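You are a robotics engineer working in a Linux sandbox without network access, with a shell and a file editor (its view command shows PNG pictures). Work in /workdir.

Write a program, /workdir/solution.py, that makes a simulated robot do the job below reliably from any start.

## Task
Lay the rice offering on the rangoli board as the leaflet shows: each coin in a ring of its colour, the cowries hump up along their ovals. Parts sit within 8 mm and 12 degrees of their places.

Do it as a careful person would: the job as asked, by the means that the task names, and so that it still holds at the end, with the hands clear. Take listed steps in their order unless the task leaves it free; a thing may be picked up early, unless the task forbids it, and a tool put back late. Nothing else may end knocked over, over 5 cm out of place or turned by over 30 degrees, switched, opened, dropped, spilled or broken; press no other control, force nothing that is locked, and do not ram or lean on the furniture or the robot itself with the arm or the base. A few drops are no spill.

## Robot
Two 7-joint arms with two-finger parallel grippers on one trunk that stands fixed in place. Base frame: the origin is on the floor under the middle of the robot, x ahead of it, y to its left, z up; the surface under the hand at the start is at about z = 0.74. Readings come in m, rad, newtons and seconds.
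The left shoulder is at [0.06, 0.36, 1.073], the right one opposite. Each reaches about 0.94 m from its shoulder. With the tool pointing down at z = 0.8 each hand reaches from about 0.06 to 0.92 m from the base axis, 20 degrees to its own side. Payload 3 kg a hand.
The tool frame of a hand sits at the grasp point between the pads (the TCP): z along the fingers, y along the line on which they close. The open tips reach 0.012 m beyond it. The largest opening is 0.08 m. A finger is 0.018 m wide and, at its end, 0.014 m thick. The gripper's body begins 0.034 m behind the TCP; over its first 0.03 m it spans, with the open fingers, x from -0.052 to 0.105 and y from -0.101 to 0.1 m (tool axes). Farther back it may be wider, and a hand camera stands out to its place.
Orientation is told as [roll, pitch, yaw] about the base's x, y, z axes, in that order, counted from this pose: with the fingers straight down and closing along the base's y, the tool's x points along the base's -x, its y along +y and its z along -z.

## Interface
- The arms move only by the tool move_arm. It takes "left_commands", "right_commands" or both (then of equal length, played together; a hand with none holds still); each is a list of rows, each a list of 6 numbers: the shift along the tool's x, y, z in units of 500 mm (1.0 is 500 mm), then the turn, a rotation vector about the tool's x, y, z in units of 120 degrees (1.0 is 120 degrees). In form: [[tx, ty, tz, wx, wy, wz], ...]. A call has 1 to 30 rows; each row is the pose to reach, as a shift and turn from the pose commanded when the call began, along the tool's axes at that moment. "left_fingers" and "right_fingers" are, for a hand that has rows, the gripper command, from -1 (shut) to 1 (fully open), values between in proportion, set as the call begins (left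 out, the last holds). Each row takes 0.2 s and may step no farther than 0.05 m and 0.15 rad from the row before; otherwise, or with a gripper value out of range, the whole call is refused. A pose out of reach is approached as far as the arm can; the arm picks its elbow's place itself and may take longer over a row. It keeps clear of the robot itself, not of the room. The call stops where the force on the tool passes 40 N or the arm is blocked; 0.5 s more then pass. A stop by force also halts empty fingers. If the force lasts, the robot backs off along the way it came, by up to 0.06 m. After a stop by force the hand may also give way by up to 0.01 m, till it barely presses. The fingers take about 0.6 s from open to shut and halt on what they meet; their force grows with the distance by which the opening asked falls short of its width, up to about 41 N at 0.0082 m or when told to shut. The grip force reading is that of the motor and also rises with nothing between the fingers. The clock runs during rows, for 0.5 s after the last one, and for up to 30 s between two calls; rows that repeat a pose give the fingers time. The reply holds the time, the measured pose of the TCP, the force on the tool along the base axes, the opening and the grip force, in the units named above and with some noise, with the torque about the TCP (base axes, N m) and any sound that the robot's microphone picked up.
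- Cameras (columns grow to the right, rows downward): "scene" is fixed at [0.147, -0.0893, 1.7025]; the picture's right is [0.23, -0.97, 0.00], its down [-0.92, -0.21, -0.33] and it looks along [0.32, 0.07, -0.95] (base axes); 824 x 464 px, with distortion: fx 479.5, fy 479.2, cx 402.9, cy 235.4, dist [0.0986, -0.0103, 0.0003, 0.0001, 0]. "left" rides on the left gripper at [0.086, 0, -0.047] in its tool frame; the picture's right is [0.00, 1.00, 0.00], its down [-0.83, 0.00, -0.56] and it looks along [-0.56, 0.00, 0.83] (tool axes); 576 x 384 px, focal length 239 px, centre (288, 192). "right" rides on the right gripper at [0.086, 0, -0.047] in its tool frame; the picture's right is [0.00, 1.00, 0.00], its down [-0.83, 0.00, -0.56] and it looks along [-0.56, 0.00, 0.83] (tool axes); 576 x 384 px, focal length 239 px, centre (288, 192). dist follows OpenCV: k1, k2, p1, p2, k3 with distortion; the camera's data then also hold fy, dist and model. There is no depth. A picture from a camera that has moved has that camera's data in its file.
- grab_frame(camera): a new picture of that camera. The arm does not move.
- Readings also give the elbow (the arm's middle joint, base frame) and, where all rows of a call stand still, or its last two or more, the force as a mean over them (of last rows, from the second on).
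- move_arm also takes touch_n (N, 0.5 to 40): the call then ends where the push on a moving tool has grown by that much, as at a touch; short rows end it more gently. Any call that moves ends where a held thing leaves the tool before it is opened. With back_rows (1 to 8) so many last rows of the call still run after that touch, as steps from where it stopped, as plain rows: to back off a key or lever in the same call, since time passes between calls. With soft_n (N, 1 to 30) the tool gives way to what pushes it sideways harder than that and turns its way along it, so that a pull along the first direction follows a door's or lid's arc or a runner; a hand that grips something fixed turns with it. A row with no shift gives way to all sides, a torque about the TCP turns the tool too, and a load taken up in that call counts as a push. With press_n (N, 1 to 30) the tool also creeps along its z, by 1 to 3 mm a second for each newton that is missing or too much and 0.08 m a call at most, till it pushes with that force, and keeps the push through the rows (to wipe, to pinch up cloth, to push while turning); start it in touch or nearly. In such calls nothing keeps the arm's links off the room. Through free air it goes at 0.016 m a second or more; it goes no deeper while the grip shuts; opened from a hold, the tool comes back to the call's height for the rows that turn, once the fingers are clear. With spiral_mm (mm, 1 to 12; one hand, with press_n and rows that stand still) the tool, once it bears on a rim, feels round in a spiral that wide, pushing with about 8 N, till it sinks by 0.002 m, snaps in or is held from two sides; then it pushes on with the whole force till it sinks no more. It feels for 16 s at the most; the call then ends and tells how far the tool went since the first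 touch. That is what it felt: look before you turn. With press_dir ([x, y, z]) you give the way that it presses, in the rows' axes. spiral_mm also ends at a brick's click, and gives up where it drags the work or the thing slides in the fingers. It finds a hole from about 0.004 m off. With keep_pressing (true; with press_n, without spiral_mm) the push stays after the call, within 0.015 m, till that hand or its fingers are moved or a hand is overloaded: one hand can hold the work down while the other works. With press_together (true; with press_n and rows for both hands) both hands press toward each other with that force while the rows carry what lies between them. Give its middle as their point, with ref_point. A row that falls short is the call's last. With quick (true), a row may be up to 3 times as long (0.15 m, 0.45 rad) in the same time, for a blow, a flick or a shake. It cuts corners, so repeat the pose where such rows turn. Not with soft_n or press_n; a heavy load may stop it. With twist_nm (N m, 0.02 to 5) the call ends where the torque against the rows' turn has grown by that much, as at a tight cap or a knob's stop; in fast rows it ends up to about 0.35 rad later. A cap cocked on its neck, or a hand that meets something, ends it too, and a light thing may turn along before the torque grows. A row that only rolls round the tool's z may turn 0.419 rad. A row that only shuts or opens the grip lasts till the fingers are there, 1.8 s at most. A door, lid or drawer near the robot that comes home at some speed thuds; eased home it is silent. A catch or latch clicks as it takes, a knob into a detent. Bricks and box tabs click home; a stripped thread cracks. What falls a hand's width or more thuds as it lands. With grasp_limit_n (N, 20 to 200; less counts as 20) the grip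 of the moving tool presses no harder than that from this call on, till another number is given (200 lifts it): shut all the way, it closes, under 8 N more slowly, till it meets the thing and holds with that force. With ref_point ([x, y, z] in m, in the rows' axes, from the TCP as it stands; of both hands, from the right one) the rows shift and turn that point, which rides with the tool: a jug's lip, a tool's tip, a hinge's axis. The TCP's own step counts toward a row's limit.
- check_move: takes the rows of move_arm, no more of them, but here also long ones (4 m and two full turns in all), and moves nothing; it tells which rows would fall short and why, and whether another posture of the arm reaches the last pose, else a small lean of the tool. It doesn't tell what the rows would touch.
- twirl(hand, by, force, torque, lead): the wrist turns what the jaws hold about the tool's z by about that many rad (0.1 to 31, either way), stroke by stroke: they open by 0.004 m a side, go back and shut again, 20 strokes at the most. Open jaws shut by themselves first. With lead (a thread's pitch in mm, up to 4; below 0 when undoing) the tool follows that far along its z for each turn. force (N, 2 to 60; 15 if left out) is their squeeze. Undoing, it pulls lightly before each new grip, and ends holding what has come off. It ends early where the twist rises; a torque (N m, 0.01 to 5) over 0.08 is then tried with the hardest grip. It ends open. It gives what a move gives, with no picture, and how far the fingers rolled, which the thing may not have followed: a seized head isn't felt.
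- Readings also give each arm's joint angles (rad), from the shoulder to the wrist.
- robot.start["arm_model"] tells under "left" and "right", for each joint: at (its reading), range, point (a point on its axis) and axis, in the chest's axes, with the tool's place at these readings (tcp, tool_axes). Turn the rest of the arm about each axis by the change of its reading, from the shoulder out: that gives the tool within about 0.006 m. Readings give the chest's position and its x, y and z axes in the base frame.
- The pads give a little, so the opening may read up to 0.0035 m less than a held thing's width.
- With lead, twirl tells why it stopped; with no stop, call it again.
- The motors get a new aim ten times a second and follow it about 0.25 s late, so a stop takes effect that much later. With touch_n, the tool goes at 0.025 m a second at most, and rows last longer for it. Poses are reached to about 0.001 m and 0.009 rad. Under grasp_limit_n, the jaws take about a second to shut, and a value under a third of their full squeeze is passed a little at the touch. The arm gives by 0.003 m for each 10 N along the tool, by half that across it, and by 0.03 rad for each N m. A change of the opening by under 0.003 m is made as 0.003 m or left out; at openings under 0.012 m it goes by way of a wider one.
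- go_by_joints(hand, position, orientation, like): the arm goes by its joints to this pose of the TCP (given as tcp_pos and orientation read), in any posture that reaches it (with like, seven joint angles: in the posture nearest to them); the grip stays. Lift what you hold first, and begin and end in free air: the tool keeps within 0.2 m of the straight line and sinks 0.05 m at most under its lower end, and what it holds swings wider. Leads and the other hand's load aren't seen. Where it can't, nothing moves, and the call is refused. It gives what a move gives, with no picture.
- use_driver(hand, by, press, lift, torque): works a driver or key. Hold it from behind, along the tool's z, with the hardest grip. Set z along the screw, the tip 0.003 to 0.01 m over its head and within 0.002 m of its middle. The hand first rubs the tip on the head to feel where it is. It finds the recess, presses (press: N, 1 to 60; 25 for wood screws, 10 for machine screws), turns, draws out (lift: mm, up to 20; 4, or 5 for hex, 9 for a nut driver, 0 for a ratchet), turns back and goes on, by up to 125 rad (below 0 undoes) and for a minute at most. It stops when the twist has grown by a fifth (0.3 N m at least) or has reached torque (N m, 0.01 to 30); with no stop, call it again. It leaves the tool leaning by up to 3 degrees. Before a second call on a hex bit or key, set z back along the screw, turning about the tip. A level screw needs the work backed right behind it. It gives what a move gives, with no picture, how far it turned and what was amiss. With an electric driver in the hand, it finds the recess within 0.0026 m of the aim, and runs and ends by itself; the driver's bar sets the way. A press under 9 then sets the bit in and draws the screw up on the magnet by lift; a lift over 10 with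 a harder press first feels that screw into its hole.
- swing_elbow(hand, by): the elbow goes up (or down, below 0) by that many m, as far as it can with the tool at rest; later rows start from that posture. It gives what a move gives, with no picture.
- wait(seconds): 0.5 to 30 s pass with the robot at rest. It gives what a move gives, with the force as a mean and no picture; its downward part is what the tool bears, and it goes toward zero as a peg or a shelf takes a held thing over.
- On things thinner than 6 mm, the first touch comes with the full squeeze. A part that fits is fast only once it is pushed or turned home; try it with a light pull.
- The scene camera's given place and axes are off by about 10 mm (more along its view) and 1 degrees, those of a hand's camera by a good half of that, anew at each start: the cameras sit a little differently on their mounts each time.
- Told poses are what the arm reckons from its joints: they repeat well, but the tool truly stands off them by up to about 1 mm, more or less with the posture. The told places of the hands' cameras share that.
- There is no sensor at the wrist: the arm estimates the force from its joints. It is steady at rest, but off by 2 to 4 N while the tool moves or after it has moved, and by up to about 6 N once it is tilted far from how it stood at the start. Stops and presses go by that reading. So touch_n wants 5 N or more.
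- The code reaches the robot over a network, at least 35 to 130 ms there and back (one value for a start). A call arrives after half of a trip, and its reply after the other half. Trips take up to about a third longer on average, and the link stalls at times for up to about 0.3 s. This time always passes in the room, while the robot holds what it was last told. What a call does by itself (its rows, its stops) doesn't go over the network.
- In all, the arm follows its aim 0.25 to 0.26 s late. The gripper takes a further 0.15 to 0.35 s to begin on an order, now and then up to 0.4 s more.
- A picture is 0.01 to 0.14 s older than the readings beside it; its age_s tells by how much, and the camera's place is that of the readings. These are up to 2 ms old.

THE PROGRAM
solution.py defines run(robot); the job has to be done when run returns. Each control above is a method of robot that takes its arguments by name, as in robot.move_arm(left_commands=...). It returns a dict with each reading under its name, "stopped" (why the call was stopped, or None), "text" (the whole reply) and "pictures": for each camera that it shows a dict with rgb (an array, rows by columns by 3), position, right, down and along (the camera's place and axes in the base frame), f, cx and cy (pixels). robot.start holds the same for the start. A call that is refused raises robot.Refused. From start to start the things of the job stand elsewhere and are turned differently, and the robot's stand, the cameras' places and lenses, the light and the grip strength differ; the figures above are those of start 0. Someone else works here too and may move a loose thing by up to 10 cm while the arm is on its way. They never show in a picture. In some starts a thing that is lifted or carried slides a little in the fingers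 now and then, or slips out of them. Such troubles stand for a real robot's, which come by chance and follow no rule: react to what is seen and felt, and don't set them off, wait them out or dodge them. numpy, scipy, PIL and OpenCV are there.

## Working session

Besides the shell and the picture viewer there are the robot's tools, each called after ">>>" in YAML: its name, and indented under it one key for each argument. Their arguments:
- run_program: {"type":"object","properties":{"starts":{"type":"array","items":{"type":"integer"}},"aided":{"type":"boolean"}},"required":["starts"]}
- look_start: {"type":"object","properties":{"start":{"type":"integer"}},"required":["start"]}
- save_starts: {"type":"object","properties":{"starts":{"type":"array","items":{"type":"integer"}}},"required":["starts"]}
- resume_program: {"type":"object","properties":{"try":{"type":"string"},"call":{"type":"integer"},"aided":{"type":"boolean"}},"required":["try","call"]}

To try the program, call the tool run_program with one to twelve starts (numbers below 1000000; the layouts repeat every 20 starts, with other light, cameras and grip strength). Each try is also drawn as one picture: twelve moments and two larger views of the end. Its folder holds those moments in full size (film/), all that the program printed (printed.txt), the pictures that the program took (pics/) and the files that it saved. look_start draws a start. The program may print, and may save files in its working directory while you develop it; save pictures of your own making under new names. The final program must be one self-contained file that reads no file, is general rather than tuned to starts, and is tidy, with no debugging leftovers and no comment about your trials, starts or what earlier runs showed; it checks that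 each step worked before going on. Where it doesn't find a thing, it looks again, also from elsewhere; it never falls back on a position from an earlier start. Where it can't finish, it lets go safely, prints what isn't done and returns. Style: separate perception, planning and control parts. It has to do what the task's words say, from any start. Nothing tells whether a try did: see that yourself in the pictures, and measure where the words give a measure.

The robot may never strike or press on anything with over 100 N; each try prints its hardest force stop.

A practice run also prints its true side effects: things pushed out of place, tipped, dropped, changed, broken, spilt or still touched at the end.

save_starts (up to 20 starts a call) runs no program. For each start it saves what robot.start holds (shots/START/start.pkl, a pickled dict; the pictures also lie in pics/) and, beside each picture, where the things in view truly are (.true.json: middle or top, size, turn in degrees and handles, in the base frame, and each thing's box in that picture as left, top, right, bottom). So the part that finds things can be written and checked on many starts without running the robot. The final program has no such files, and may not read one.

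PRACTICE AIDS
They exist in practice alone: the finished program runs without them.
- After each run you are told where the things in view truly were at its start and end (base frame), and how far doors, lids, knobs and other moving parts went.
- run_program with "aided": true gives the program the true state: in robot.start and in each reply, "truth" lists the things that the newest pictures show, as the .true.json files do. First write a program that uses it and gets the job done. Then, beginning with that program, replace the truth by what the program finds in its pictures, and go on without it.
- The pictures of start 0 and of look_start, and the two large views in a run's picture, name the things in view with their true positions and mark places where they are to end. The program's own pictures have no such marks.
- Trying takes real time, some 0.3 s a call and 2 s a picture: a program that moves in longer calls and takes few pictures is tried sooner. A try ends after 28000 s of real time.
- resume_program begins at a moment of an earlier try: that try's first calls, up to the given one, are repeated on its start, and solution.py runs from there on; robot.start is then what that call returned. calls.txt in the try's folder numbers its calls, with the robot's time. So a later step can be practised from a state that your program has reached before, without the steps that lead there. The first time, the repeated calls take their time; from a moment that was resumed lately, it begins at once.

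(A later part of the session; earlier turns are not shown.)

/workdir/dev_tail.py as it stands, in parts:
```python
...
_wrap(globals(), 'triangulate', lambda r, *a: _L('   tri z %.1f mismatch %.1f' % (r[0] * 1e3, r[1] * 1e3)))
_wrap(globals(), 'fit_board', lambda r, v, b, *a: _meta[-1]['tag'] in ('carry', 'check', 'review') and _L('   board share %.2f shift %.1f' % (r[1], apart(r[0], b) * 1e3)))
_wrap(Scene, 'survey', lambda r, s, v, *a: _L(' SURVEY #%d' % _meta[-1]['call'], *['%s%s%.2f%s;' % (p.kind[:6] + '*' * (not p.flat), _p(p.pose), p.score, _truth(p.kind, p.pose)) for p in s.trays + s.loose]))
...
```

>>> run_program:
  starts: [126,127,128,129,130,131,132,133,134,135]
  aided: true

```text
start 126: the program ran to its end; ended at 461 s after 259 calls; force stops 0; side effects: none; picture: runs/040_start126/film.png
truly, at the start (base frame, m): painted rangoli board middle [0.649, 0.007, 0.75], turned -90.0 degrees; large gold coin middle [0.53, 0.299, 0.755], turned -80.0 degrees; large gold coin middle [0.633, 0.317, 0.755], turned -80.0 degrees; large silver coin middle [0.684, 0.326, 0.755], turned -80.0 degrees; large silver coin middle [0.582, 0.308, 0.755], turned -80.0 degrees; large money cowrie middle [0.543, 0.228, 0.753], turned -80.0 degrees; large money cowrie middle [0.594, 0.237, 0.753], turned 100.0 degrees; large money cowrie middle [0.645, 0.246, 0.753], turned -80.0 degrees; large money cowrie middle [0.697, 0.255, 0.753], turned 100.0 degrees; double jasmine blossom middle [0.55, -0.259, 0.753], turned -84.0 degrees; double jasmine blossom middle [0.555, -0.307, 0.753], turned -84.0 degrees; oblong brass stool middle [0.694, -0.237, 0.76], turned -84.0 degrees; narrow betel leaf middle [0.622, -0.245, 0.754], turned -84.0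 degrees; heaped rice cup middle [0.544, -0.206, 0.759], turned -84.0 degrees; leaf and flower tray middle [0.627, -0.245, 0.748], turned -84.0 degrees; coin and shell tray middle [0.613, 0.277, 0.747], turned -80.0 degrees
truly, at the end (base frame, m): painted rangoli board middle [0.648, 0.007, 0.75], turned -90.0 degrees; large gold coin middle [0.554, 0.101, 0.761], turned -90.0 degrees; large gold coin middle [0.742, 0.1, 0.761], turned -136.0 degrees; large silver coin middle [0.74, -0.088, 0.761], turned -136.0 degrees; large silver coin middle [0.554, -0.086, 0.761], turned -90.0 degrees; large money cowrie middle [0.547, 0.006, 0.769], turned -90.0 degrees; large money cowrie middle [0.647, -0.093, 0.769], turned 179.0 degrees; large money cowrie middle [0.647, 0.106, 0.769], turned 0.0 degrees; large money cowrie middle [0.748, 0.007, 0.769], turned 90.0 degrees; double jasmine blossom middle [0.646, -0.03, 0.799], turned -46.0 degrees; double jasmine blossom middle [0.647, 0.044, 0.799], turned -91.0 degrees; oblong brass stool middle [0.647, 0.007, 0.775], turned -90.0 degrees; narrow betel leaf middle [0.647, 0.003, 0.787], turned -91.0 degrees; heaped rice cup middle [0.647, 0.008, 0.806], turned -90.0 degrees; coin and shell tray middle [0.613, 0.277, 0.747], turned -80.0 degrees; leaf and flower tray middle [0.627, -0.245, 0.748], turned -84.0 degrees
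The offering is laid.

start 127: the program ran to its end; ended at 519 s after 263 calls; force stops 0; side effects: none; picture: runs/040_start127/film.png
truly, at the start (base frame, m): painted rangoli board middle [0.496, -0.031, 0.75], turned -93.0 degrees; large gold coin middle [0.364, 0.248, 0.755], turned -80.0 degrees; large gold coin middle [0.466, 0.267, 0.755], turned -80.0 degrees; large silver coin middle [0.517, 0.276, 0.755], turned -80.0 degrees; large silver coin middle [0.415, 0.257, 0.755], turned -80.0 degrees; large money cowrie middle [0.377, 0.178, 0.753], turned -80.0 degrees; large money cowrie middle [0.428, 0.186, 0.753], turned 100.0 degrees; large money cowrie middle [0.479, 0.196, 0.753], turned -80.0 degrees; large money cowrie middle [0.53, 0.205, 0.753], turned 100.0 degrees; double jasmine blossom middle [0.409, -0.291, 0.753], turned -94.0 degrees; double jasmine blossom middle [0.406, -0.339, 0.753], turned -94.0 degrees; oblong brass stool middle [0.556, -0.295, 0.76], turned -94.0 degrees; narrow betel leaf middle [0.484, -0.29, 0.754], turned -94.0 degrees; heaped rice cup middle [0.413, -0.237, 0.759], turned -94.0 degrees; coin and shell tray middle [0.447, 0.227, 0.747], turned -80.0 degrees; rice offering leaflet middle [0.773, -0.005, 0.873], turned -93.0 degrees
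truly, at the end (base frame, m): painted rangoli board middle [0.496, -0.031, 0.75], turned -93.0 degrees; large gold coin middle [0.407, 0.067, 0.761], turned -48.0 degrees; large gold coin middle [0.594, 0.058, 0.761], turned -48.0 degrees; large silver coin middle [0.586, -0.129, 0.761], turned -48.0 degrees; large silver coin middle [0.399, -0.12, 0.761], turned -48.0 degrees; large money cowrie middle [0.397, -0.026, 0.769], turned -93.0 degrees; large money cowrie middle [0.491, -0.131, 0.769], turned 178.0 degrees; large money cowrie middle [0.5, 0.068, 0.769], turned -2.0 degrees; large money cowrie middle [0.596, -0.036, 0.769], turned 88.0 degrees; double jasmine blossom middle [0.494, -0.069, 0.799], turned -138.0 degrees; double jasmine blossom middle [0.498, 0.007, 0.799], turned -133.0 degrees; oblong brass stool middle [0.497, -0.031, 0.775], turned -93.0 degrees; narrow betel leaf middle [0.495, -0.036, 0.787], turned -92.0 degrees; heaped rice cup middle [0.496, -0.031, 0.806], turned -93.0 degrees; leaf and flower tray middle [0.488, -0.29, 0.748], turned -94.0 degrees; coin and shell tray middle [0.447, 0.227, 0.747], turned -80.0 degrees
The offering is laid.

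start 128: the program ran to its end; ended at 990 s after 421 calls; force stops 0; side effects: none; picture: runs/040_start128/film.png
truly, at the start (base frame, m): painted rangoli board middle [0.646, 0.025, 0.75], turned -86.0 degrees; large gold coin middle [0.532, 0.307, 0.755], turned -84.0 degrees; large gold coin middle [0.635, 0.317, 0.755], turned -84.0 degrees; large silver coin middle [0.687, 0.323, 0.755], turned -84.0 degrees; large silver coin middle [0.583, 0.312, 0.755], turned -84.0 degrees; large money cowrie middle [0.539, 0.236, 0.753], turned -84.0 degrees; large money cowrie middle [0.591, 0.24, 0.753], turned 96.0 degrees; large money cowrie middle [0.642, 0.246, 0.753], turned -84.0 degrees; large money cowrie middle [0.694, 0.251, 0.753], turned 96.0 degrees; double jasmine blossom middle [0.531, -0.277, 0.753], turned -79.0 degrees; double jasmine blossom middle [0.54, -0.324, 0.753], turned -79.0 degrees; oblong brass stool middle [0.673, -0.243, 0.76], turned -79.0 degrees; narrow betel leaf middle [0.602, -0.256, 0.754], turned -79.0 degrees; heaped rice cup middle [0.521, -0.224, 0.759], turned -79.0 degrees; coin and shell tray middle [0.613, 0.279, 0.747], turned -84.0 degrees; leaf and flower tray middle [0.607, -0.256, 0.748], turned -79.0 degrees
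truly, at the end (base frame, m): painted rangoli board middle [0.598, 0.008, 0.75], turned -85.0 degrees; large gold coin middle [0.496, 0.093, 0.761], turned -85.0 degrees; large gold coin middle [0.684, 0.109, 0.761], turned -84.0 degrees; large silver coin middle [0.7, -0.076, 0.761], turned -128.0 degrees; large silver coin middle [0.513, -0.094, 0.761], turned -3.0 degrees; large money cowrie middle [0.59, 0.107, 0.769], turned 4.0 degrees; large money cowrie middle [0.608, -0.09, 0.769], turned -175.0 degrees; large money cowrie middle [0.499, 0.001, 0.769], turned -86.0 degrees; large money cowrie middle [0.697, 0.018, 0.769], turned 95.0 degrees; double jasmine blossom middle [0.531, -0.277, 0.753], turned -79.0 degrees; double jasmine blossom middle [0.54, -0.324, 0.753], turned -79.0 degrees; oblong brass stool middle [0.673, -0.243, 0.76], turned -79.0 degrees; narrow betel leaf middle [0.602, -0.256, 0.754], turned -79.0 degrees; heaped rice cup middle [0.521, -0.224, 0.759], turned -79.0 degrees; coin and shell tray middle [0.613, 0.279, 0.747], turned -84.0 degrees; leaf and flower tray middle [0.607, -0.256, 0.748], turned -79.0 degrees
Postponed: no stool was found.
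Postponed: no stool was found.
Postponed: no stool was found.
Not done: stool, leaf, cup, blossom at the leaf's tip, blossom at the leaf's base.

start 129: the program ran to its end; ended at 448 s after 248 calls; force stops 0; side effects: none; picture: runs/040_start129/film.png
truly, at the start (base frame, m): painted rangoli board middle [0.492, -0.021, 0.75], turned -88.0 degrees; large gold coin middle [0.404, 0.254, 0.755], turned -75.0 degrees; large gold coin middle [0.505, 0.281, 0.755], turned -75.0 degrees; large silver coin middle [0.555, 0.294, 0.755], turned -75.0 degrees; large silver coin middle [0.455, 0.268, 0.755], turned -75.0 degrees; large money cowrie middle [0.423, 0.185, 0.753], turned -75.0 degrees; large money cowrie middle [0.473, 0.198, 0.753], turned 105.0 degrees; large money cowrie middle [0.523, 0.212, 0.753], turned -75.0 degrees; large money cowrie middle [0.574, 0.224, 0.753], turned 105.0 degrees; double jasmine blossom middle [0.395, -0.313, 0.753], turned -90.0 degrees; double jasmine blossom middle [0.395, -0.361, 0.753], turned -90.0 degrees; oblong brass stool middle [0.541, -0.307, 0.76], turned -90.0 degrees; narrow betel leaf middle [0.469, -0.307, 0.754], turned -90.0 degrees; heaped rice cup middle [0.395, -0.259, 0.759], turned -90.0 degrees; rice offering leaflet middle [0.772, 0.009, 0.873], turned -83.0 degrees; leaf and flower tray middle [0.473, -0.307, 0.748], turned -90.0 degrees
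truly, at the end (base frame, m): painted rangoli board middle [0.492, -0.021, 0.75], turned -88.0 degrees; large gold coin middle [0.396, 0.07, 0.761], turned -89.0 degrees; large gold coin middle [0.584, 0.074, 0.761], turned -44.0 degrees; large silver coin middle [0.402, -0.117, 0.761], turned -88.0 degrees; large silver coin middle [0.589, -0.113, 0.761], turned -44.0 degrees; large money cowrie middle [0.494, -0.121, 0.769], turned 1.0 degrees; large money cowrie middle [0.489, 0.079, 0.769], turned -178.0 degrees; large money cowrie middle [0.593, -0.018, 0.769], turned -88.0 degrees; large money cowrie middle [0.393, -0.024, 0.769], turned 92.0 degrees; double jasmine blossom middle [0.493, -0.061, 0.799], turned -133.0 degrees; double jasmine blossom middle [0.491, 0.015, 0.799], turned -88.0 degrees; oblong brass stool middle [0.493, -0.021, 0.775], turned -89.0 degrees; narrow betel leaf middle [0.494, -0.027, 0.787], turned -88.0 degrees; heaped rice cup middle [0.493, -0.023, 0.806], turned -89.0 degrees; leaf and flower tray middle [0.473, -0.307, 0.748], turned -90.0 degrees; coin and shell tray middle [0.489, 0.239, 0.747], turned -75.0 degrees
The offering is laid.

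start 130: the program ran to its end; ended at 583 s after 300 calls; force stops 0; side effects: none; picture: runs/040_start130/film.png
truly, at the start (base frame, m): painted rangoli board middle [0.505, 0.024, 0.75], turned -87.0 degrees; large gold coin middle [0.368, 0.318, 0.755], turned -90.0 degrees; large gold coin middle [0.472, 0.318, 0.755], turned -90.0 degrees; large silver coin middle [0.524, 0.317, 0.755], turned -90.0 degrees; large silver coin middle [0.42, 0.318, 0.755], turned -90.0 degrees; large money cowrie middle [0.368, 0.247, 0.753], turned -90.0 degrees; large money cowrie middle [0.42, 0.246, 0.753], turned 90.0 degrees; large money cowrie middle [0.472, 0.246, 0.753], turned -90.0 degrees; large money cowrie middle [0.524, 0.245, 0.753], turned 90.0 degrees; double jasmine blossom middle [0.394, -0.264, 0.753], turned -91.0 degrees; double jasmine blossom middle [0.393, -0.312, 0.753], turned -91.0 degrees; oblong brass stool middle [0.54, -0.262, 0.76], turned -91.0 degrees; narrow betel leaf middle [0.468, -0.26, 0.754], turned -91.0 degrees; heaped rice cup middle [0.395, -0.21, 0.759], turned -91.0 degrees; leaf and flower tray middle [0.472, -0.26, 0.748], turned -91.0 degrees; coin and shell tray middle [0.446, 0.282, 0.747], turned -90.0 degrees
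truly, at the end (base frame, m): painted rangoli board middle [0.505, 0.024, 0.75], turned -87.0 degrees; large gold coin middle [0.408, 0.114, 0.761], turned -88.0 degrees; large gold coin middle [0.595, 0.122, 0.761], turned -87.0 degrees; large silver coin middle [0.603, -0.064, 0.761], turned -87.0 degrees; large silver coin middle [0.416, -0.073, 0.761], turned -88.0 degrees; large money cowrie middle [0.406, 0.02, 0.769], turned -88.0 degrees; large money cowrie middle [0.5, 0.124, 0.769], turned 3.0 degrees; large money cowrie middle [0.509, -0.075, 0.769], turned -177.0 degrees; large money cowrie middle [0.605, 0.031, 0.769], turned 94.0 degrees; double jasmine blossom middle [0.507, -0.013, 0.799], turned -133.0 degrees; double jasmine blossom middle [0.503, 0.064, 0.799], turned -88.0 degrees; oblong brass stool middle [0.505, 0.026, 0.775], turned -88.0 degrees; narrow betel leaf middle [0.505, 0.02, 0.787], turned -87.0 degrees; heaped rice cup middle [0.505, 0.024, 0.806], turned -88.0 degrees; coin and shell tray middle [0.446, 0.282, 0.747], turned -90.0 degrees; leaf and flower tray middle [0.472, -0.26, 0.748], turned -91.0 degrees
The offering is laid.

start 131: the program ran to its end; ended at 455 s after 250 calls; force stops 0; side effects: none; picture: runs/040_start131/film.png
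truly, at the start (base frame, m): painted rangoli board middle [0.5, -0.02, 0.75], turned -85.0 degrees; large gold coin middle [0.393, 0.268, 0.755], turned -92.0 degrees; large gold coin middle [0.497, 0.264, 0.755], turned -92.0 degrees; large silver coin middle [0.549, 0.262, 0.755], turned -92.0 degrees; large silver coin middle [0.445, 0.266, 0.755], turned -92.0 degrees; large money cowrie middle [0.39, 0.196, 0.753], turned -92.0 degrees; large money cowrie middle [0.442, 0.194, 0.753], turned 88.0 degrees; large money cowrie middle [0.494, 0.192, 0.753], turned -92.0 degrees; large money cowrie middle [0.546, 0.19, 0.753], turned 88.0 degrees; double jasmine blossom middle [0.394, -0.32, 0.753], turned -82.0 degrees; double jasmine blossom middle [0.401, -0.368, 0.753], turned -82.0 degrees; oblong brass stool middle [0.537, -0.293, 0.76], turned -82.0 degrees; narrow betel leaf middle [0.466, -0.303, 0.754], turned -82.0 degrees; heaped rice cup middle [0.386, -0.267, 0.759], turned -82.0 degrees; leaf and flower tray middle [0.47, -0.303, 0.748], turned -82.0 degrees; rice offering leaflet middle [0.783, -0.026, 0.873], turned -86.0 degrees
truly, at the end (base frame, m): painted rangoli board middle [0.5, -0.019, 0.75], turned -85.0 degrees; large gold coin middle [0.399, 0.066, 0.761], turned -84.0 degrees; large gold coin middle [0.586, 0.081, 0.761], turned -85.0 degrees; large silver coin middle [0.602, -0.105, 0.761], turned -85.0 degrees; large silver coin middle [0.417, -0.121, 0.761], turned -84.0 degrees; large money cowrie middle [0.401, -0.028, 0.769], turned -86.0 degrees; large money cowrie middle [0.49, 0.08, 0.769], turned 4.0 degrees; large money cowrie middle [0.508, -0.118, 0.769], turned -174.0 degrees; large money cowrie middle [0.599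, -0.01, 0.768], turned 97.0 degrees; double jasmine blossom middle [0.504, -0.055, 0.799], turned -39.0 degrees; double jasmine blossom middle [0.497, 0.02, 0.799], turned -84.0 degrees; oblong brass stool middle [0.5, -0.015, 0.775], turned -85.0 degrees; narrow betel leaf middle [0.501, -0.022, 0.787], turned -85.0 degrees; heaped rice cup middle [0.5, -0.019, 0.806], turned -85.0 degrees; leaf and flower tray middle [0.47, -0.303, 0.748], turned -82.0 degrees; coin and shell tray middle [0.47, 0.229, 0.747], turned -92.0 degrees
The offering is laid.

start 132: the program ran to its end; ended at 620 s after 338 calls; force stops 0; side effects: none; picture: runs/040_start132/film.png
truly, at the start (base frame, m): painted rangoli board middle [0.493, -0.076, 0.75], turned -94.0 degrees; large gold coin middle [0.387, 0.216, 0.755], turned -90.0 degrees; large gold coin middle [0.491, 0.216, 0.755], turned -90.0 degrees; large silver coin middle [0.543, 0.216, 0.755], turned -90.0 degrees; large silver coin middle [0.439, 0.216, 0.755], turned -90.0 degrees; large money cowrie middle [0.387, 0.145, 0.753], turned -90.0 degrees; large money cowrie middle [0.439, 0.144, 0.753], turned 90.0 degrees; large money cowrie middle [0.491, 0.145, 0.753], turned -90.0 degrees; large money cowrie middle [0.543, 0.144, 0.753], turned 90.0 degrees; double jasmine blossom middle [0.414, -0.373, 0.753], turned -79.0 degrees; double jasmine blossom middle [0.423, -0.42, 0.753], turned -79.0 degrees; oblong brass stool middle [0.557, -0.34, 0.76], turned -79.0 degrees; narrow betel leaf middle [0.486, -0.353, 0.754], turned -79.0 degrees; heaped rice cup middle [0.404, -0.32, 0.759], turned -79.0 degrees; leaf and flower tray middle [0.49, -0.352, 0.748], turned -79.0 degrees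; coin and shell tray middle [0.465, 0.18, 0.747], turned -90.0 degrees
truly, at the end (base frame, m): painted rangoli board middle [0.493, -0.076, 0.75], turned -94.0 degrees; large gold coin middle [0.406, 0.024, 0.761], turned -84.0 degrees; large gold coin middle [0.592, 0.01, 0.761], turned -135.0 degrees; large silver coin middle [0.58, -0.177, 0.761], turned -83.0 degrees; large silver coin middle [0.393, -0.164, 0.761], turned -94.0 degrees; large money cowrie middle [0.393, -0.07, 0.769], turned -94.0 degrees; large money cowrie middle [0.498, 0.024, 0.769], turned 175.0 degrees; large money cowrie middle [0.485, -0.176, 0.769], turned -3.0 degrees; large money cowrie middle [0.591, -0.084, 0.769], turned 86.0 degrees; double jasmine blossom middle [0.488, -0.113, 0.799], turned -139.0 degrees; double jasmine blossom middle [0.494, -0.039, 0.799], turned -91.0 degrees; oblong brass stool middle [0.492, -0.076, 0.775], turned -95.0 degrees; narrow betel leaf middle [0.49, -0.081, 0.787], turned -94.0 degrees; heaped rice cup middle [0.49, -0.076, 0.806], turned -50.0 degrees; leaf and flower tray middle [0.49, -0.352, 0.748], turned -79.0 degrees; coin and shell tray middle [0.465, 0.18, 0.747], turned -90.0 degrees
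The offering is laid.

start 133: the program ran to its end; ended at 483 s after 261 calls; force stops 0; side effects: none; picture: runs/040_start133/film.png
truly, at the start (base frame, m): painted rangoli board middle [0.584, -0.02, 0.75], turned -97.0 degrees; large gold coin middle [0.494, 0.265, 0.755], turned -87.0 degrees; large gold coin middle [0.598, 0.27, 0.755], turned -87.0 degrees; large silver coin middle [0.65, 0.273, 0.755], turned -87.0 degrees; large silver coin middle [0.546, 0.268, 0.755], turned -87.0 degrees; large money cowrie middle [0.498, 0.193, 0.753], turned -87.0 degrees; large money cowrie middle [0.55, 0.195, 0.753], turned 93.0 degrees; large money cowrie middle [0.602, 0.199, 0.753], turned -87.0 degrees; large money cowrie middle [0.654, 0.201, 0.753], turned 93.0 degrees; double jasmine blossom middle [0.48, -0.326, 0.753], turned -80.0 degrees; double jasmine blossom middle [0.489, -0.373, 0.753], turned -80.0 degrees; oblong brass stool middle [0.623, -0.294, 0.76], turned -80.0 degrees; narrow betel leaf middle [0.552, -0.307, 0.754], turned -80.0 degrees; heaped rice cup middle [0.471, -0.273, 0.759], turned -80.0 degrees; coin and shell tray middle [0.574, 0.233, 0.747], turned -87.0 degrees; leaf and flower tray middle [0.556, -0.306, 0.748], turned -80.0 degrees
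truly, at the end (base frame, m): painted rangoli board middle [0.586, -0.022, 0.75], turned -97.0 degrees; large gold coin middle [0.503, 0.084, 0.761], turned -96.0 degrees; large gold coin middle [0.689, 0.061, 0.761], turned -52.0 degrees; large silver coin middle [0.666, -0.125, 0.761], turned -97.0 degrees; large silver coin middle [0.48, -0.102, 0.761], turned -97.0 degrees; large money cowrie middle [0.485, -0.006, 0.769], turned -97.0 degrees; large money cowrie middle [0.571, -0.118, 0.769], turned 173.0 degrees; large money cowrie middle [0.594, 0.08, 0.769], turned -6.0 degrees; large money cowrie middle [0.683, -0.031, 0.769], turned 83.0 degrees; double jasmine blossom middle [0.579, -0.057, 0.799], turned -142.0 degrees; double jasmine blossom middle [0.588, 0.017, 0.799], turned -54.0 degrees; oblong brass stool middle [0.584, -0.021, 0.775], turned -97.0 degrees; narrow betel leaf middle [0.584, -0.024, 0.787], turned -97.0 degrees; heaped rice cup middle [0.584, -0.019, 0.806], turned -52.0 degrees; leaf and flower tray middle [0.556, -0.306, 0.748], turned -80.0 degrees; coin and shell tray middle [0.574, 0.233, 0.747], turned -87.0 degrees
The offering is laid.

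start 134: the program ran to its end; ended at 472 s after 264 calls; force stops 0; side effects: none; picture: runs/040_start134/film.png
truly, at the start (base frame, m): painted rangoli board middle [0.482, 0.019, 0.75], turned -92.0 degrees; large gold coin middle [0.397, 0.308, 0.755], turned -86.0 degrees; large gold coin middle [0.501, 0.316, 0.755], turned -86.0 degrees; large silver coin middle [0.553, 0.32, 0.755], turned -86.0 degrees; large silver coin middle [0.449, 0.312, 0.755], turned -86.0 degrees; large money cowrie middle [0.403, 0.237, 0.753], turned -86.0 degrees; large money cowrie middle [0.454, 0.24, 0.753], turned 94.0 degrees; large money cowrie middle [0.506, 0.245, 0.753], turned -86.0 degrees; large money cowrie middle [0.558, 0.248, 0.753], turned 94.0 degrees; double jasmine blossom middle [0.379, -0.257, 0.753], turned -83.0 degrees; double jasmine blossom middle [0.385, -0.305, 0.753], turned -83.0 degrees; oblong brass stool middle [0.524, -0.234, 0.76], turned -83.0 degrees; narrow betel leaf middle [0.452, -0.242, 0.754], turned -83.0 degrees; heaped rice cup middle [0.373, -0.204, 0.759], turned -83.0 degrees; coin and shell tray middle [0.478, 0.278, 0.747], turned -86.0 degrees; leaf and flower tray middle [0.456, -0.242, 0.748], turned -83.0 degrees
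truly, at the end (base frame, m): painted rangoli board middle [0.482, 0.019, 0.75], turned -92.0 degrees; large gold coin middle [0.392, 0.114, 0.761], turned -92.0 degrees; large gold coin middle [0.579, 0.109, 0.761], turned -47.0 degrees; large silver coin middle [0.572, -0.078, 0.761], turned -92.0 degrees; large silver coin middle [0.386, -0.072, 0.761], turned -92.0 degrees; large money cowrie middle [0.382, 0.023, 0.769], turned -92.0 degrees; large money cowrie middle [0.48, -0.081, 0.769], turned -177.0 degrees; large money cowrie middle [0.485, 0.118, 0.769], turned -1.0 degrees; large money cowrie middle [0.581, 0.016, 0.769], turned 91.0 degrees; double jasmine blossom middle [0.48, -0.019, 0.799], turned -47.0 degrees; double jasmine blossom middle [0.482, 0.057, 0.799], turned -91.0 degrees; oblong brass stool middle [0.481, 0.019, 0.775], turned -92.0 degrees; narrow betel leaf middle [0.479, 0.014, 0.787], turned -92.0 degrees; heaped rice cup middle [0.48, 0.019, 0.806], turned -92.0 degrees; coin and shell tray middle [0.478, 0.278, 0.747], turned -86.0 degrees; leaf and flower tray middle [0.456, -0.242, 0.748], turned -83.0 degrees
The offering is laid.

start 135: the program ran to its end; ended at 463 s after 253 calls; force stops 0; side effects: none; picture: runs/040_start135/film.png
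truly, at the start (base frame, m): painted rangoli board middle [0.535, -0.08, 0.75], turned -96.0 degrees; large gold coin middle [0.411, 0.217, 0.755], turned -93.0 degrees; large gold coin middle [0.514, 0.212, 0.755], turned -93.0 degrees; large silver coin middle [0.566, 0.21, 0.755], turned -93.0 degrees; large silver coin middle [0.463, 0.215, 0.755], turned -93.0 degrees; large money cowrie middle [0.407, 0.146, 0.753], turned -93.0 degrees; large money cowrie middle [0.459, 0.142, 0.753], turned 87.0 degrees; large money cowrie middle [0.511, 0.141, 0.753], turned -93.0 degrees; large money cowrie middle [0.563, 0.138, 0.753], turned 87.0 degrees; double jasmine blossom middle [0.447, -0.342, 0.753], turned -98.0 degrees; double jasmine blossom middle [0.44, -0.389, 0.753], turned -98.0 degrees; oblong brass stool middle [0.593, -0.357, 0.76], turned -98.0 degrees; narrow betel leaf middle [0.521, -0.346, 0.754], turned -98.0 degrees; heaped rice cup middle [0.455, -0.288, 0.759], turned -98.0 degrees; leaf and flower tray middle [0.525, -0.347, 0.748], turned -98.0 degrees; coin and shell tray middle [0.487, 0.178, 0.747], turned -93.0 degrees
truly, at the end (base frame, m): painted rangoli board middle [0.536, -0.08, 0.75], turned -96.0 degrees; large gold coin middle [0.453, 0.023, 0.761], turned -96.0 degrees; large gold coin middle [0.638, 0.005, 0.761], turned -96.0 degrees; large silver coin middle [0.619, -0.182, 0.761], turned -96.0 degrees; large silver coin middle [0.433, -0.165, 0.761], turned -96.0 degrees; large money cowrie middle [0.436, -0.069, 0.769], turned -96.0 degrees; large money cowrie middle [0.544, 0.02, 0.769], turned 174.0 degrees; large money cowrie middle [0.525, -0.178, 0.769], turned -6.0 degrees; large money cowrie middle [0.634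, -0.089, 0.769], turned 84.0 degrees; double jasmine blossom middle [0.53, -0.117, 0.799], turned -51.0 degrees; double jasmine blossom middle [0.538, -0.042, 0.799], turned -95.0 degrees; oblong brass stool middle [0.535, -0.078, 0.775], turned -96.0 degrees; narrow betel leaf middle [0.534, -0.083, 0.787], turned -96.0 degrees; heaped rice cup middle [0.535, -0.079, 0.806], turned -96.0 degrees; leaf and flower tray middle [0.525, -0.347, 0.748], turned -98.0 degrees; coin and shell tray middle [0.487, 0.178, 0.747], turned -93.0 degrees
The offering is laid.
```

```bash
cd /workdir; python ev.py 040; grep -c "BLOCKER\|PUSH" runs/040_*/log.txt; grep -n "stool\|CAL\|SURVEY\|shift [0-9][0-9]" runs/040_start128/log.txt | cut -c1-600 | head -30
```

```text
040_start126 max 2.2mm (blossom at the leaf's tip) 1.0deg tilt 0 |  461 END calls 259 cpu 33 missing [] | 
040_start127 max 1.5mm (far silver coin) 1.0deg tilt 0 |  518 END calls 263 cpu 53 missing [] | 416:UNSEEN
040_start128 max 329.1mm (blossom at the leaf's base) 6.0deg tilt 0 |  990 END calls 421 cpu 272 missing ['stool', 'leaf', 'cup', "blossom at the leaf's tip", " | 45:UNSEEN 377:UNSEEN 380:short 380:note 380:short 380:UNSEEN 380:inspect False 400:UNSEEN 422:UNSEEN 426:short 426:note 426:short 428:UNSEEN 433:UNSEEN 448:UNSEEN 473:UNSEEN 499:UNSEEN 595:UNSEEN 598:short 598:note 598:short 598:UNSEEN 598:inspect False 619:UNSEEN
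040_start129 max 2.5mm (far gold coin) 1.0deg tilt 0 |  448 END calls 248 cpu 30 missing [] | 
040_start130 max 2.1mm (blossom at the leaf's base) 1.0deg tilt 0 |  582 END calls 300 cpu 64 missing [] | 499:FAILED
040_start131 max 4.0mm (stool) 2.0deg tilt 0 |  454 END calls 250 cpu 33 missing [] | 
040_start132 max 3.0mm (cup) 1.0deg tilt 0 |  620 END calls 338 cpu 66 missing [] | 89:LOST 104:touchdown 180:LOST 194:inspect False 549:swing
040_start133 max 5.2mm (cowrie on the gold side) 1.0deg tilt 0 |  483 END calls 261 cpu 32 missing [] | 
040_start134 max 2.8mm (leaf) 5.0deg tilt 0 |  472 END calls 264 cpu 32 missing [] | 
040_start135 max 2.6mm (cowrie on the gold side) 0.0deg tilt 0 |  462 END calls 253 cpu 31 missing [] | 
runs/040_start126/log.txt:0
runs/040_start127/log.txt:0
runs/040_start128/log.txt:0
runs/040_start129/log.txt:0
runs/040_start130/log.txt:0
runs/040_start131/log.txt:0
runs/040_start132/log.txt:0
runs/040_start133/log.txt:0
runs/040_start134/log.txt:0
runs/040_start135/log.txt:0
4:  45  SURVEY #18 silver(696.5 -81.8 759.8 0)1.11| err 9.5 -404.8 z754; silver(605.0 -96.9 759.8 0)0.94| err 22.0 -408.9 z754; silver(511.8 -96.6 759.8 0)0.93| err -71.2 -408.6 z754; silver(579.6 -70.5 759.8 0)0.75| err -3.4 -382.5 z754; silver(626.6 -66.0 759.8 0)0.69| err 43.6 -378.0 z754;
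5:  45 CAL True leaflet [793.  27.] right (597.5 6.9 759.8 185) | err -0.5 -1.1 z740 dyaw 90 [-4. -2. 11.]
7:  68  SURVEY #27 shell (612.2 279.2 739.8 96)1.33| err -0.8 0.2 z740 dyaw 0; silver(687.3 323.3 753.8 96)1.40| err 0.3 0.3 z754; silver(583.6 312.4 753.8 96)1.39| err 0.6 0.4 z754; gold c(635.0 317.0 753.8 96)1.12| err 0.0 -0.0 z754; cowrie(642.8 246.7 744.8 275)1.02| err 0.8 0.7 z745 dyaw -1; cowrie(539.0 235.9 744.8 276)1.00| err 0.0 -0.1 z745 dyaw 0; cowrie(590.8 240.3 744.8 94)1.00| err -0.2 0.3 z745 dyaw -2; cowrie(694.5 251.3 744.8 95)0.89| err 0.5 0.3 z745 dyaw -1; gold c(531.9 307.2 753.8 96)0.82| err -0.1 0.2 z754; silver(696.5 -81.8 759.8 0)1.11| err 9.5 -404.8 z754; silver(605.0 -
8:  68 CAL True leaflet [794.  27.] left (598.7 8.7 759.8 275) | err 0.7 0.7 z740 dyaw -0 [-2.  1.  0.]
113: 317 == stool (598.7 8.7 759.8 275)
114: 321  SURVEY #164 shell (612.2 279.2 739.8 96)1.33| err -0.8 0.2 z740 dyaw 0; silver(696.5 -81.8 759.8 0)1.11| err -3.5 -5.8 z760; silver(605.0 -96.9 759.8 0)0.94| err 92.0 -2.9 z760; silver(511.8 -96.6 759.8 0)0.93| err -1.2 -2.6 z760; silver(579.6 -70.5 759.8 0)0.75| err 66.6 23.5 z760; silver(626.6 -66.0 759.8 0)0.69| err -73.4 10.0 z760;
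115: 328  SURVEY #167 shell (612.2 279.2 739.8 96)1.33| err -0.8 0.2 z740 dyaw 0; silver(696.5 -81.8 759.8 0)1.11| err -3.5 -5.8 z760; silver(579.6 -70.5 759.8 0)0.75| err 66.6 23.5 z760; silver(626.6 -66.0 759.8 0)0.69| err -73.4 10.0 z760;
116: 333  SURVEY #169 shell (612.2 279.2 739.8 96)1.33| err -0.8 0.2 z740 dyaw 0;
117: 341  SURVEY #172 shell (612.2 279.2 739.8 96)1.33| err -0.8 0.2 z740 dyaw 0;
118: 348  SURVEY #175 shell (612.2 279.2 739.8 96)1.33| err -0.8 0.2 z740 dyaw 0;
119: 356  SURVEY #178 shell (612.2 279.2 739.8 96)1.33| err -0.8 0.2 z740 dyaw 0;
120: 362  SURVEY #181 shell (612.2 279.2 739.8 96)1.33| err -0.8 0.2 z740 dyaw 0;
121: 367  SURVEY #184 shell (612.2 279.2 739.8 96)1.33| err -0.8 0.2 z740 dyaw 0;
122: 372  SURVEY #187 shell (612.2 279.2 739.8 96)1.33| err -0.8 0.2 z740 dyaw 0;
155: 524 == stool (598.7 8.7 759.8 275)
156: 538  SURVEY #250 shell (612.2 279.2 739.8 96)1.33| err -0.8 0.2 z740 dyaw 0;
157: 545  SURVEY #253 shell (612.2 279.2 739.8 96)1.33| err -0.8 0.2 z740 dyaw 0;
158: 549  SURVEY #255 shell (612.2 279.2 739.8 96)1.33| err -0.8 0.2 z740 dyaw 0;
159: 557  SURVEY #258 shell (612.2 279.2 739.8 96)1.33| err -0.8 0.2 z740 dyaw 0;
160: 566  SURVEY #261 shell (612.2 279.2 739.8 96)1.33| err -0.8 0.2 z740 dyaw 0;
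161: 573  SURVEY #264 shell (612.2 279.2 739.8 96)1.33| err -0.8 0.2 z740 dyaw 0;
162: 580  SURVEY #267 shell (612.2 279.2 739.8 96)1.33| err -0.8 0.2 z740 dyaw 0;
163: 586  SURVEY #270 shell (612.2 279.2 739.8 96)1.33| err -0.8 0.2 z740 dyaw 0;
164: 591  SURVEY #273 shell (612.2 279.2 739.8 96)1.33| err -0.8 0.2 z740 dyaw 0;
197: 744 == stool (598.7 8.7 759.8 275)
198: 759  SURVEY #336 shell (612.2 279.2 739.8 96)1.33| err -0.8 0.2 z740 dyaw 0;
199: 767  SURVEY #339 shell (612.2 279.2 739.8 96)1.33| err -0.8 0.2 z740 dyaw 0;
200: 771  SURVEY #341 shell (612.2 279.2 739.8 96)1.33| err -0.8 0.2 z740 dyaw 0;
201: 780  SURVEY #344 shell (612.2 279.2 739.8 96)1.33| err -0.8 0.2 z740 dyaw 0;
202: 787  SURVEY #347 shell (612.2 279.2 739.8 96)1.33| err -0.8 0.2 z740 dyaw 0;
```

```bash
cd /workdir; head -9 runs/040_start128/log.txt | cut -c1-300; ls runs/040_start128/pics | head -24; python - <<'E'
import cv2,glob,numpy as np
f=sorted(glob.glob('runs/040_start128/pics/*right.png'))[:6]+sorted(glob.glob('runs/040_start128/pics/*left.png'))[1:4]
print(f)
im=[cv2.imread(x) for x in f]
cv2.imwrite('/tmp/a.png',np.vstack([np.hstack(im[i:i+3]) for i in (0,3,6)]))
E
```

```text
  29      stop : the force on the tool changed by as much z759.8 F [-0.4, 0.0, 2.2]
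  31      stop : the force on the tool changed by as much z759.8 F [-0.1, 0.0, 2.2]
  45    fit calibrate_camera #18 leaflet (685.7 109.9 739.8 5) 0.20 UNSEEN 
  45  SURVEY #18 silver(696.5 -81.8 759.8 0)1.11| err 9.5 -404.8 z754; silver(605.0 -96.9 759.8 0)0.94| err 22.0 -408.9 z754; silver(511.8 -96.6 759.8 0)0.93| err -71.2 -408.6 z754; silver(579.6 -70.5 759.8 0)0.75| err -3.4 -382.5 z754; silver(626.6 -66.0 759.8 0)0.69| err 43.6 -378.0 z754;
  45 CAL True leaflet [793.  27.] right (597.5 6.9 759.8 185) | err -0.5 -1.1 z740 dyaw 90 [-4. -2. 11.]
  68    fit calibrate_camera #27 leaflet (840.6 61.5 739.8 -11) 0.52 
  68  SURVEY #27 shell (612.2 279.2 739.8 96)1.33| err -0.8 0.2 z740 dyaw 0; silver(687.3 323.3 753.8 96)1.40| err 0.3 0.3 z754; silver(583.6 312.4 753.8 96)1.39| err 0.6 0.4 z754; gold c(635.0 317.0 753.8 96)1.12| err 0.0 -0.0 z754; cowrie(642.8 246.7 744.8 275)1.02| err 0.8 0.7 z745 dyaw -1; cowri
  68 CAL True leaflet [794.  27.] left (598.7 8.7 759.8 275) | err 0.7 0.7 z740 dyaw -0 [-2.  1.  0.]
  68 == far gold coin (684.1 109.8 759.8 275)
000_left.json
000_left.png
000_right.json
000_right.png
000_scene.json
000_scene.png
004_right.json
004_right.png
017_right.json
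017_right.png
019_right.json
019_right.png
022_right.json
022_right.png
024_right.json
024_right.png
028_left.json
028_left.png
031_left.json
031_left.png
033_left.json
033_left.png
036_left.json
036_left.png
['runs/040_start128/pics/000_right.png', 'runs/040_start128/pics/004_right.png', 'runs/040_start128/pics/017_right.png', 'runs/040_start128/pics/019_right.png', 'runs/040_start128/pics/022_right.png', 'runs/040_start128/pics/024_right.png', 'runs/040_start128/pics/028_left.png', 'runs/040_start128/pics/031_left.png', 'runs/040_start128/pics/033_left.png']
```

View /tmp/a.png

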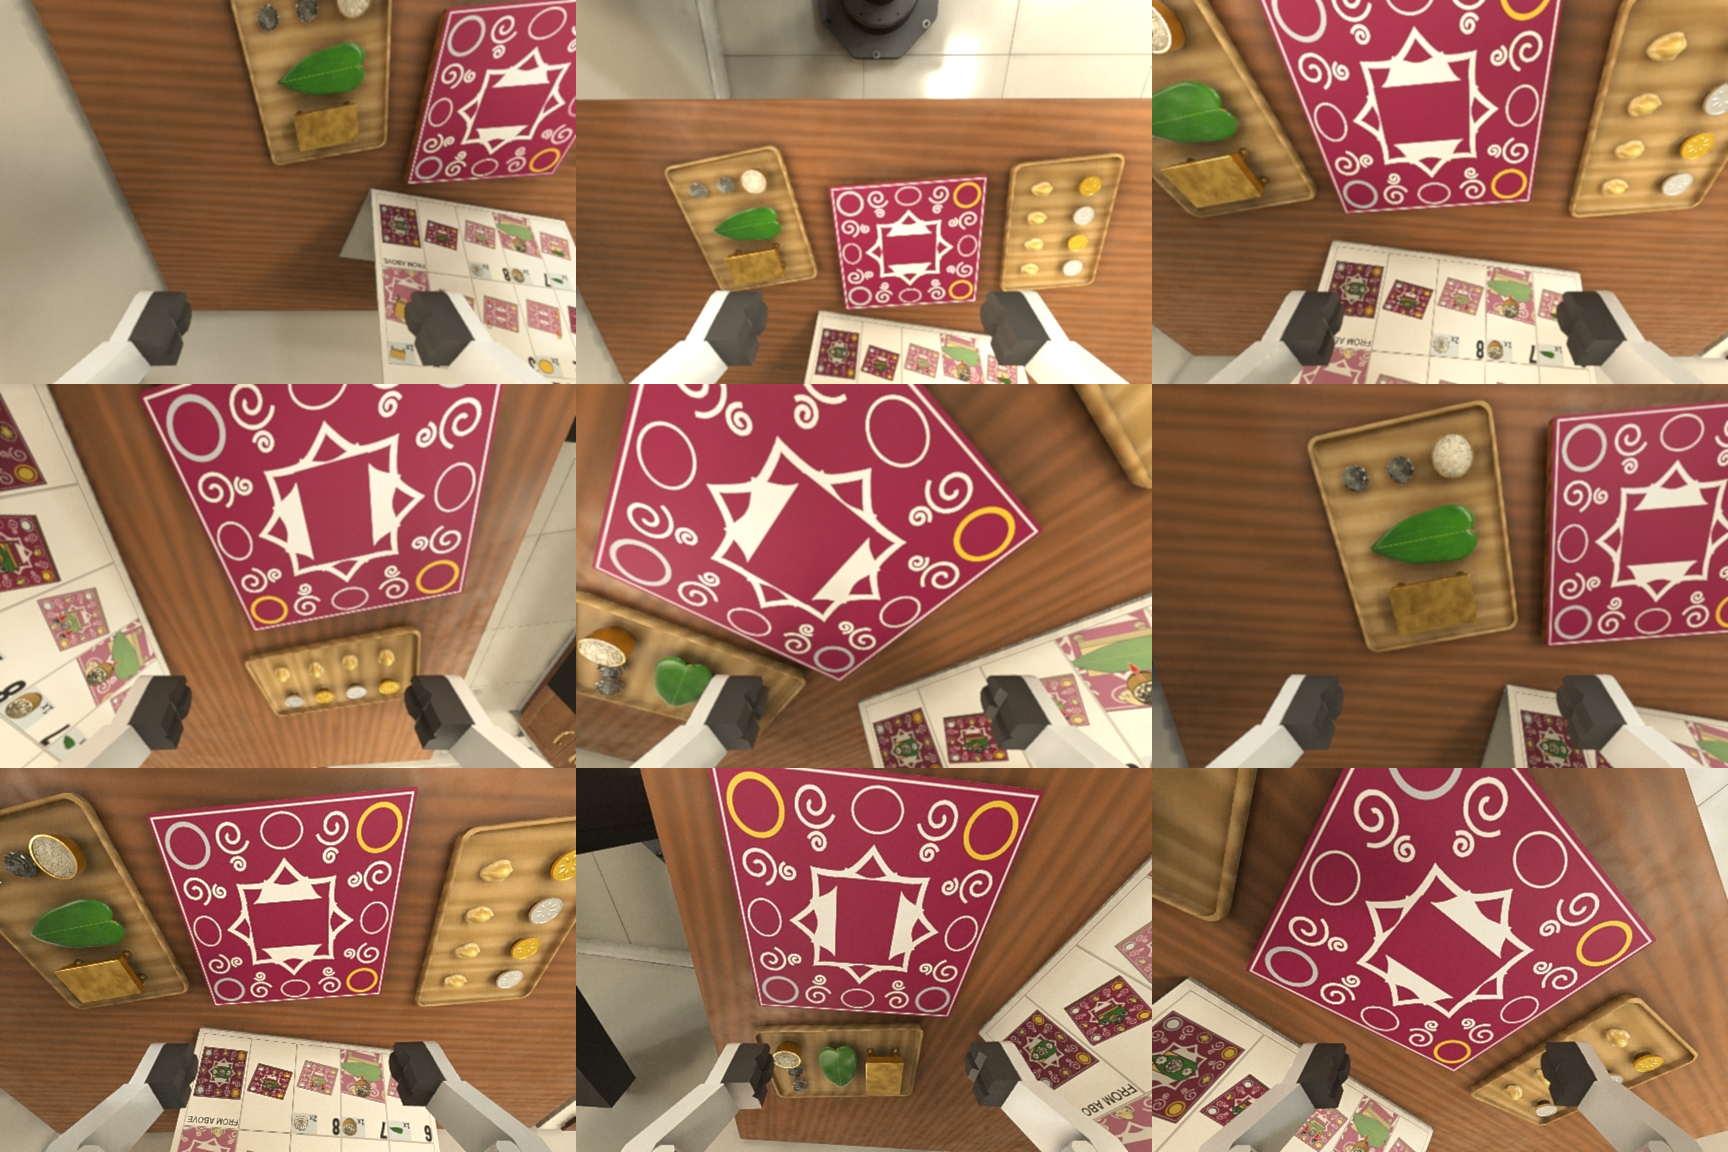

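```bash
cd /workdir; grep -n "note\|short" runs/040_start128/log.txt | cut -c1-260 | head -6; echo; grep -A14 "== cowrie on the gold" runs/040_start133/log.txt | cut -c1-150; grep "CAL\|shift" runs/040_start133/log.txt | cut -c1-130 | awk '{printf "%s | ", $0}' | sed 's/   */ /g; s/board share//g'; echo; grep -A14 "== stool" runs/040_start131/log.txt | cut -c1-150; grep -B6 -A6 FAILED runs/040_start130/log.txt | cut -c1-150; grep -B3 -A8 UNSEEN runs/040_start127/log.txt | cut -c1-150
```

```text
125: 380      note right hand out of reach, approached as far as the arm can: row 6 (row 6: the arm is stretched; short by 0.007 m and 0.017 rad)
126: 380      short (737.9 109.6 837.8 0) (715.3 95.4 852.9 0 lean3)
136: 426      note left hand out of reach, approached as far as the arm can: row 10 (row 10: the arm is stretched; short by 0.015 m and 0.0 rad)
137: 426      short (756.3 -77.5 837.8 0) (742.3 -70.2 837.7 -0)
167: 598      note right hand out of reach, approached as far as the arm can: row 6 (row 6: the arm is stretched; short by 0.005 m and 0.0 rad)
168: 598      short (737.2 108.7 837.8 0) (717.4 95.6 853.2 0 lean3)

 236 == cowrie on the gold side (595.5 79.0 760.4 -7)
 240    fit inspect #126 cowrie (602.5 197.4 745.4 273) 1.14 | err 0.5 -1.6 z745 dyaw -0
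 241    fit inspect #128 cowrie (602.2 197.2 745.4 272) 0.82 | err 0.2 -1.8 z745 dyaw -1
 241    tri z 745.7 mismatch 0.4
 241   inspect True (602.3 197.3 745.4 272) | err 0.3 -1.7 z745 dyaw -1
 241   plan left (602.3 197.3 746.9 -88) (595.5 79.0 761.9 -7) open 36 cost 2.1 
 251   pick True (601.9 197.0 746.8 -88) gap 21.1 18.4N
 256    board share 0.76 shift 3.0
 256   carry True (594.8 78.0 780.2 -7) gap 21.1 17.9N
 261   put (596.5 79.8 761.8 -7) gap 30.9
 263    board share 0.83 shift 2.6
 263    fit check #140 cowrie (594.2 79.4 760.4 -8) 1.07 | err 0.2 -0.6 z760 dyaw -2
 263   accept [1.3 1.4]
 263 == near cowrie (484.7 -7.9 760.4 -97)
 267    fit inspect #142 cowrie (498.3 192.2 745.4 273) 1.14 | err 0.3 -0.8 z745 dyaw 0
 44 CAL True leaflet [754. -20.] right (584.1 -18.9 760.4 -97) | err 0.1 1.1 z740 dyaw 0 [-3. -3. 12.] | 70 CAL True leaflet [754. -20.] left (583.6 -19.9 760.4 -97) | err -0.4 0.1 z740 dyaw 0 [ 4. -3. -5.] | 93  0.87 shift 1.0 | 101  0.95 shift 0.9 | 117  0.85 shift 0.6 | 124  0.97 shift 2.5 | 146  0.90 shift 3.8 | 154  0.98 shift 3.5 | 174  0.83 shift 3.0 | 182  0.79 shift 3.2 | 201  0.78 shift 3.5 | 209  0.88 shift 3.5 | 229  0.66 shift 3.0 | 236  0.78 shift 3.2 | 256  0.76 shift 3.0 | 263  0.83 shift 2.6 | 282  0.47 shift 3.9 | 290  0.69 shift 2.9 | 314  0.44 shift 2.1 | 321  0.71 shift 2.4 | 341  0.50 shift 2.1 | 349  0.70 shift 2.1 | 371  0.69 shift 2.9 | 378  0.79 shift 2.5 | 420  0.66 shift 2.2 | 432  0.70 shift 2.1 | 461  0.72 shift 2.2 | 474  0.75 shift 2.3 | 478  0.87 shift 2.7 | 
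 292 == stool (500.5 -19.0 760.4 -85)
 300    fit inspect #162 stool (536.9 -295.1 745.4 98) 1.34 | err -0.1 -2.1 z745 dyaw 0
 301    fit inspect #164 stool (537.2 -295.6 745.4 99) 1.33 | err 0.2 -2.6 z745 dyaw 1
 301    tri z 744.3 mismatch 0.3
 301   inspect True (537.1 -295.4 745.4 98) | err 0.1 -2.4 z745 dyaw 0
 301   plan right (537.1 -295.4 762.4 98) (500.5 -19.0 777.4 95) open 70 cost 1.4 
 309   pick True (537.3 -296.1 762.6 98) gap 55.8 18.4N
 314    board share 0.53 shift 1.2
 314   carry True (500.6 -19.1 796.1 96) gap 55.8 18.5N
 319   put (500.8 -18.2 777.5 95) gap 65.8
 321    board share 0.77 shift 1.1
 321    fit check #176 stool (500.0 -16.4 760.4 95) 1.28 | err 0.0 -1.4 z760 dyaw 0
 321   accept [2.6 0. ]
 321 == leaf (500.9 -24.0 790.4 -85)
 324    fit inspect #178 leaf (465.7 -306.0 757.4 278) 1.39 | err -0.3 -3.0 z750 dyaw 0
 486      ask 25.0 (20) -> 24.5 0.1N
 489      ask 27.3 (200) -> 27.7 0.0N
 491      ask 27.1 (20) -> 28.4 0.0N
 494      ask 26.9 (20) -> 26.6 0.1N
 497      ask 27.3 (200) -> 27.7 0.0N
 498      ask 25.0 (20) -> 24.5 0.1N
 499   pick FAILED (393.4 -312.6 747.9 120) gap 40.7 0.0N
 507  SURVEY #270 flower(471.6 -260.9 740.2 89)1.21| err -0.4 -0.9 z740 dyaw -0; shell (446.2 281.3 740.2 90)1.23| err 0.2 -0.7 z740 dyaw 0; blosso(46
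 512    board share 0.78 shift 0.9
 512    fit review #272 gold coin (594.0 122.2 760.2 -87) 0.96 | err -1.0 0.2 z760
 512    fit review #272 silver coin (602.6 -63.3 760.2 -87) 1.17 | err -0.4 0.7 z760
 512    fit review #272 silver coin (416.5 -74.3 760.2 -87) 1.20 | err 0.5 -1.3 z760
 512    fit review #272 cowrie (604.7 29.4 760.2 -265) 1.12 | err -0.3 -1.6 z760 dyaw 1
 404   carry True (493.7 -70.5 840.3 91) gap 24.6 1.6N
 413   put (493.3 -70.1 794.3 91) gap 35.7
 416    board share 0.79 shift 0.4
 416    fit check #227 blossom (494.4 -67.6 792.3 42) 0.44 UNSEEN | err 0.4 1.4 z792
 416 == blossom at the leaf's tip (493.5 -69.5 792.3 -93)
 432   examine #235 blossom (493.5 -69.6 791.7 41) tilt 16 @-16 1.27 | err -0.5 -0.6 z792
 432   accept [0.1 0. ]
 447    board share 0.77 shift 0.3
 447    fit review #237 gold coin (592.3 56.9 760.3 -93) 1.10 | err -1.7 -1.1 z760
 447    fit review #237 gold coin (408.3 66.9 760.3 -93) 1.20 | err 1.3 -0.1 z760
 447    fit review #237 silver coin (583.5 -129.1 760.3 -93) 1.06 | err -2.5 -0.1 z760
 447    fit review #237 silver coin (398.4 -121.2 760.3 -93) 1.22 | err -0.6 -1.2 z760
```

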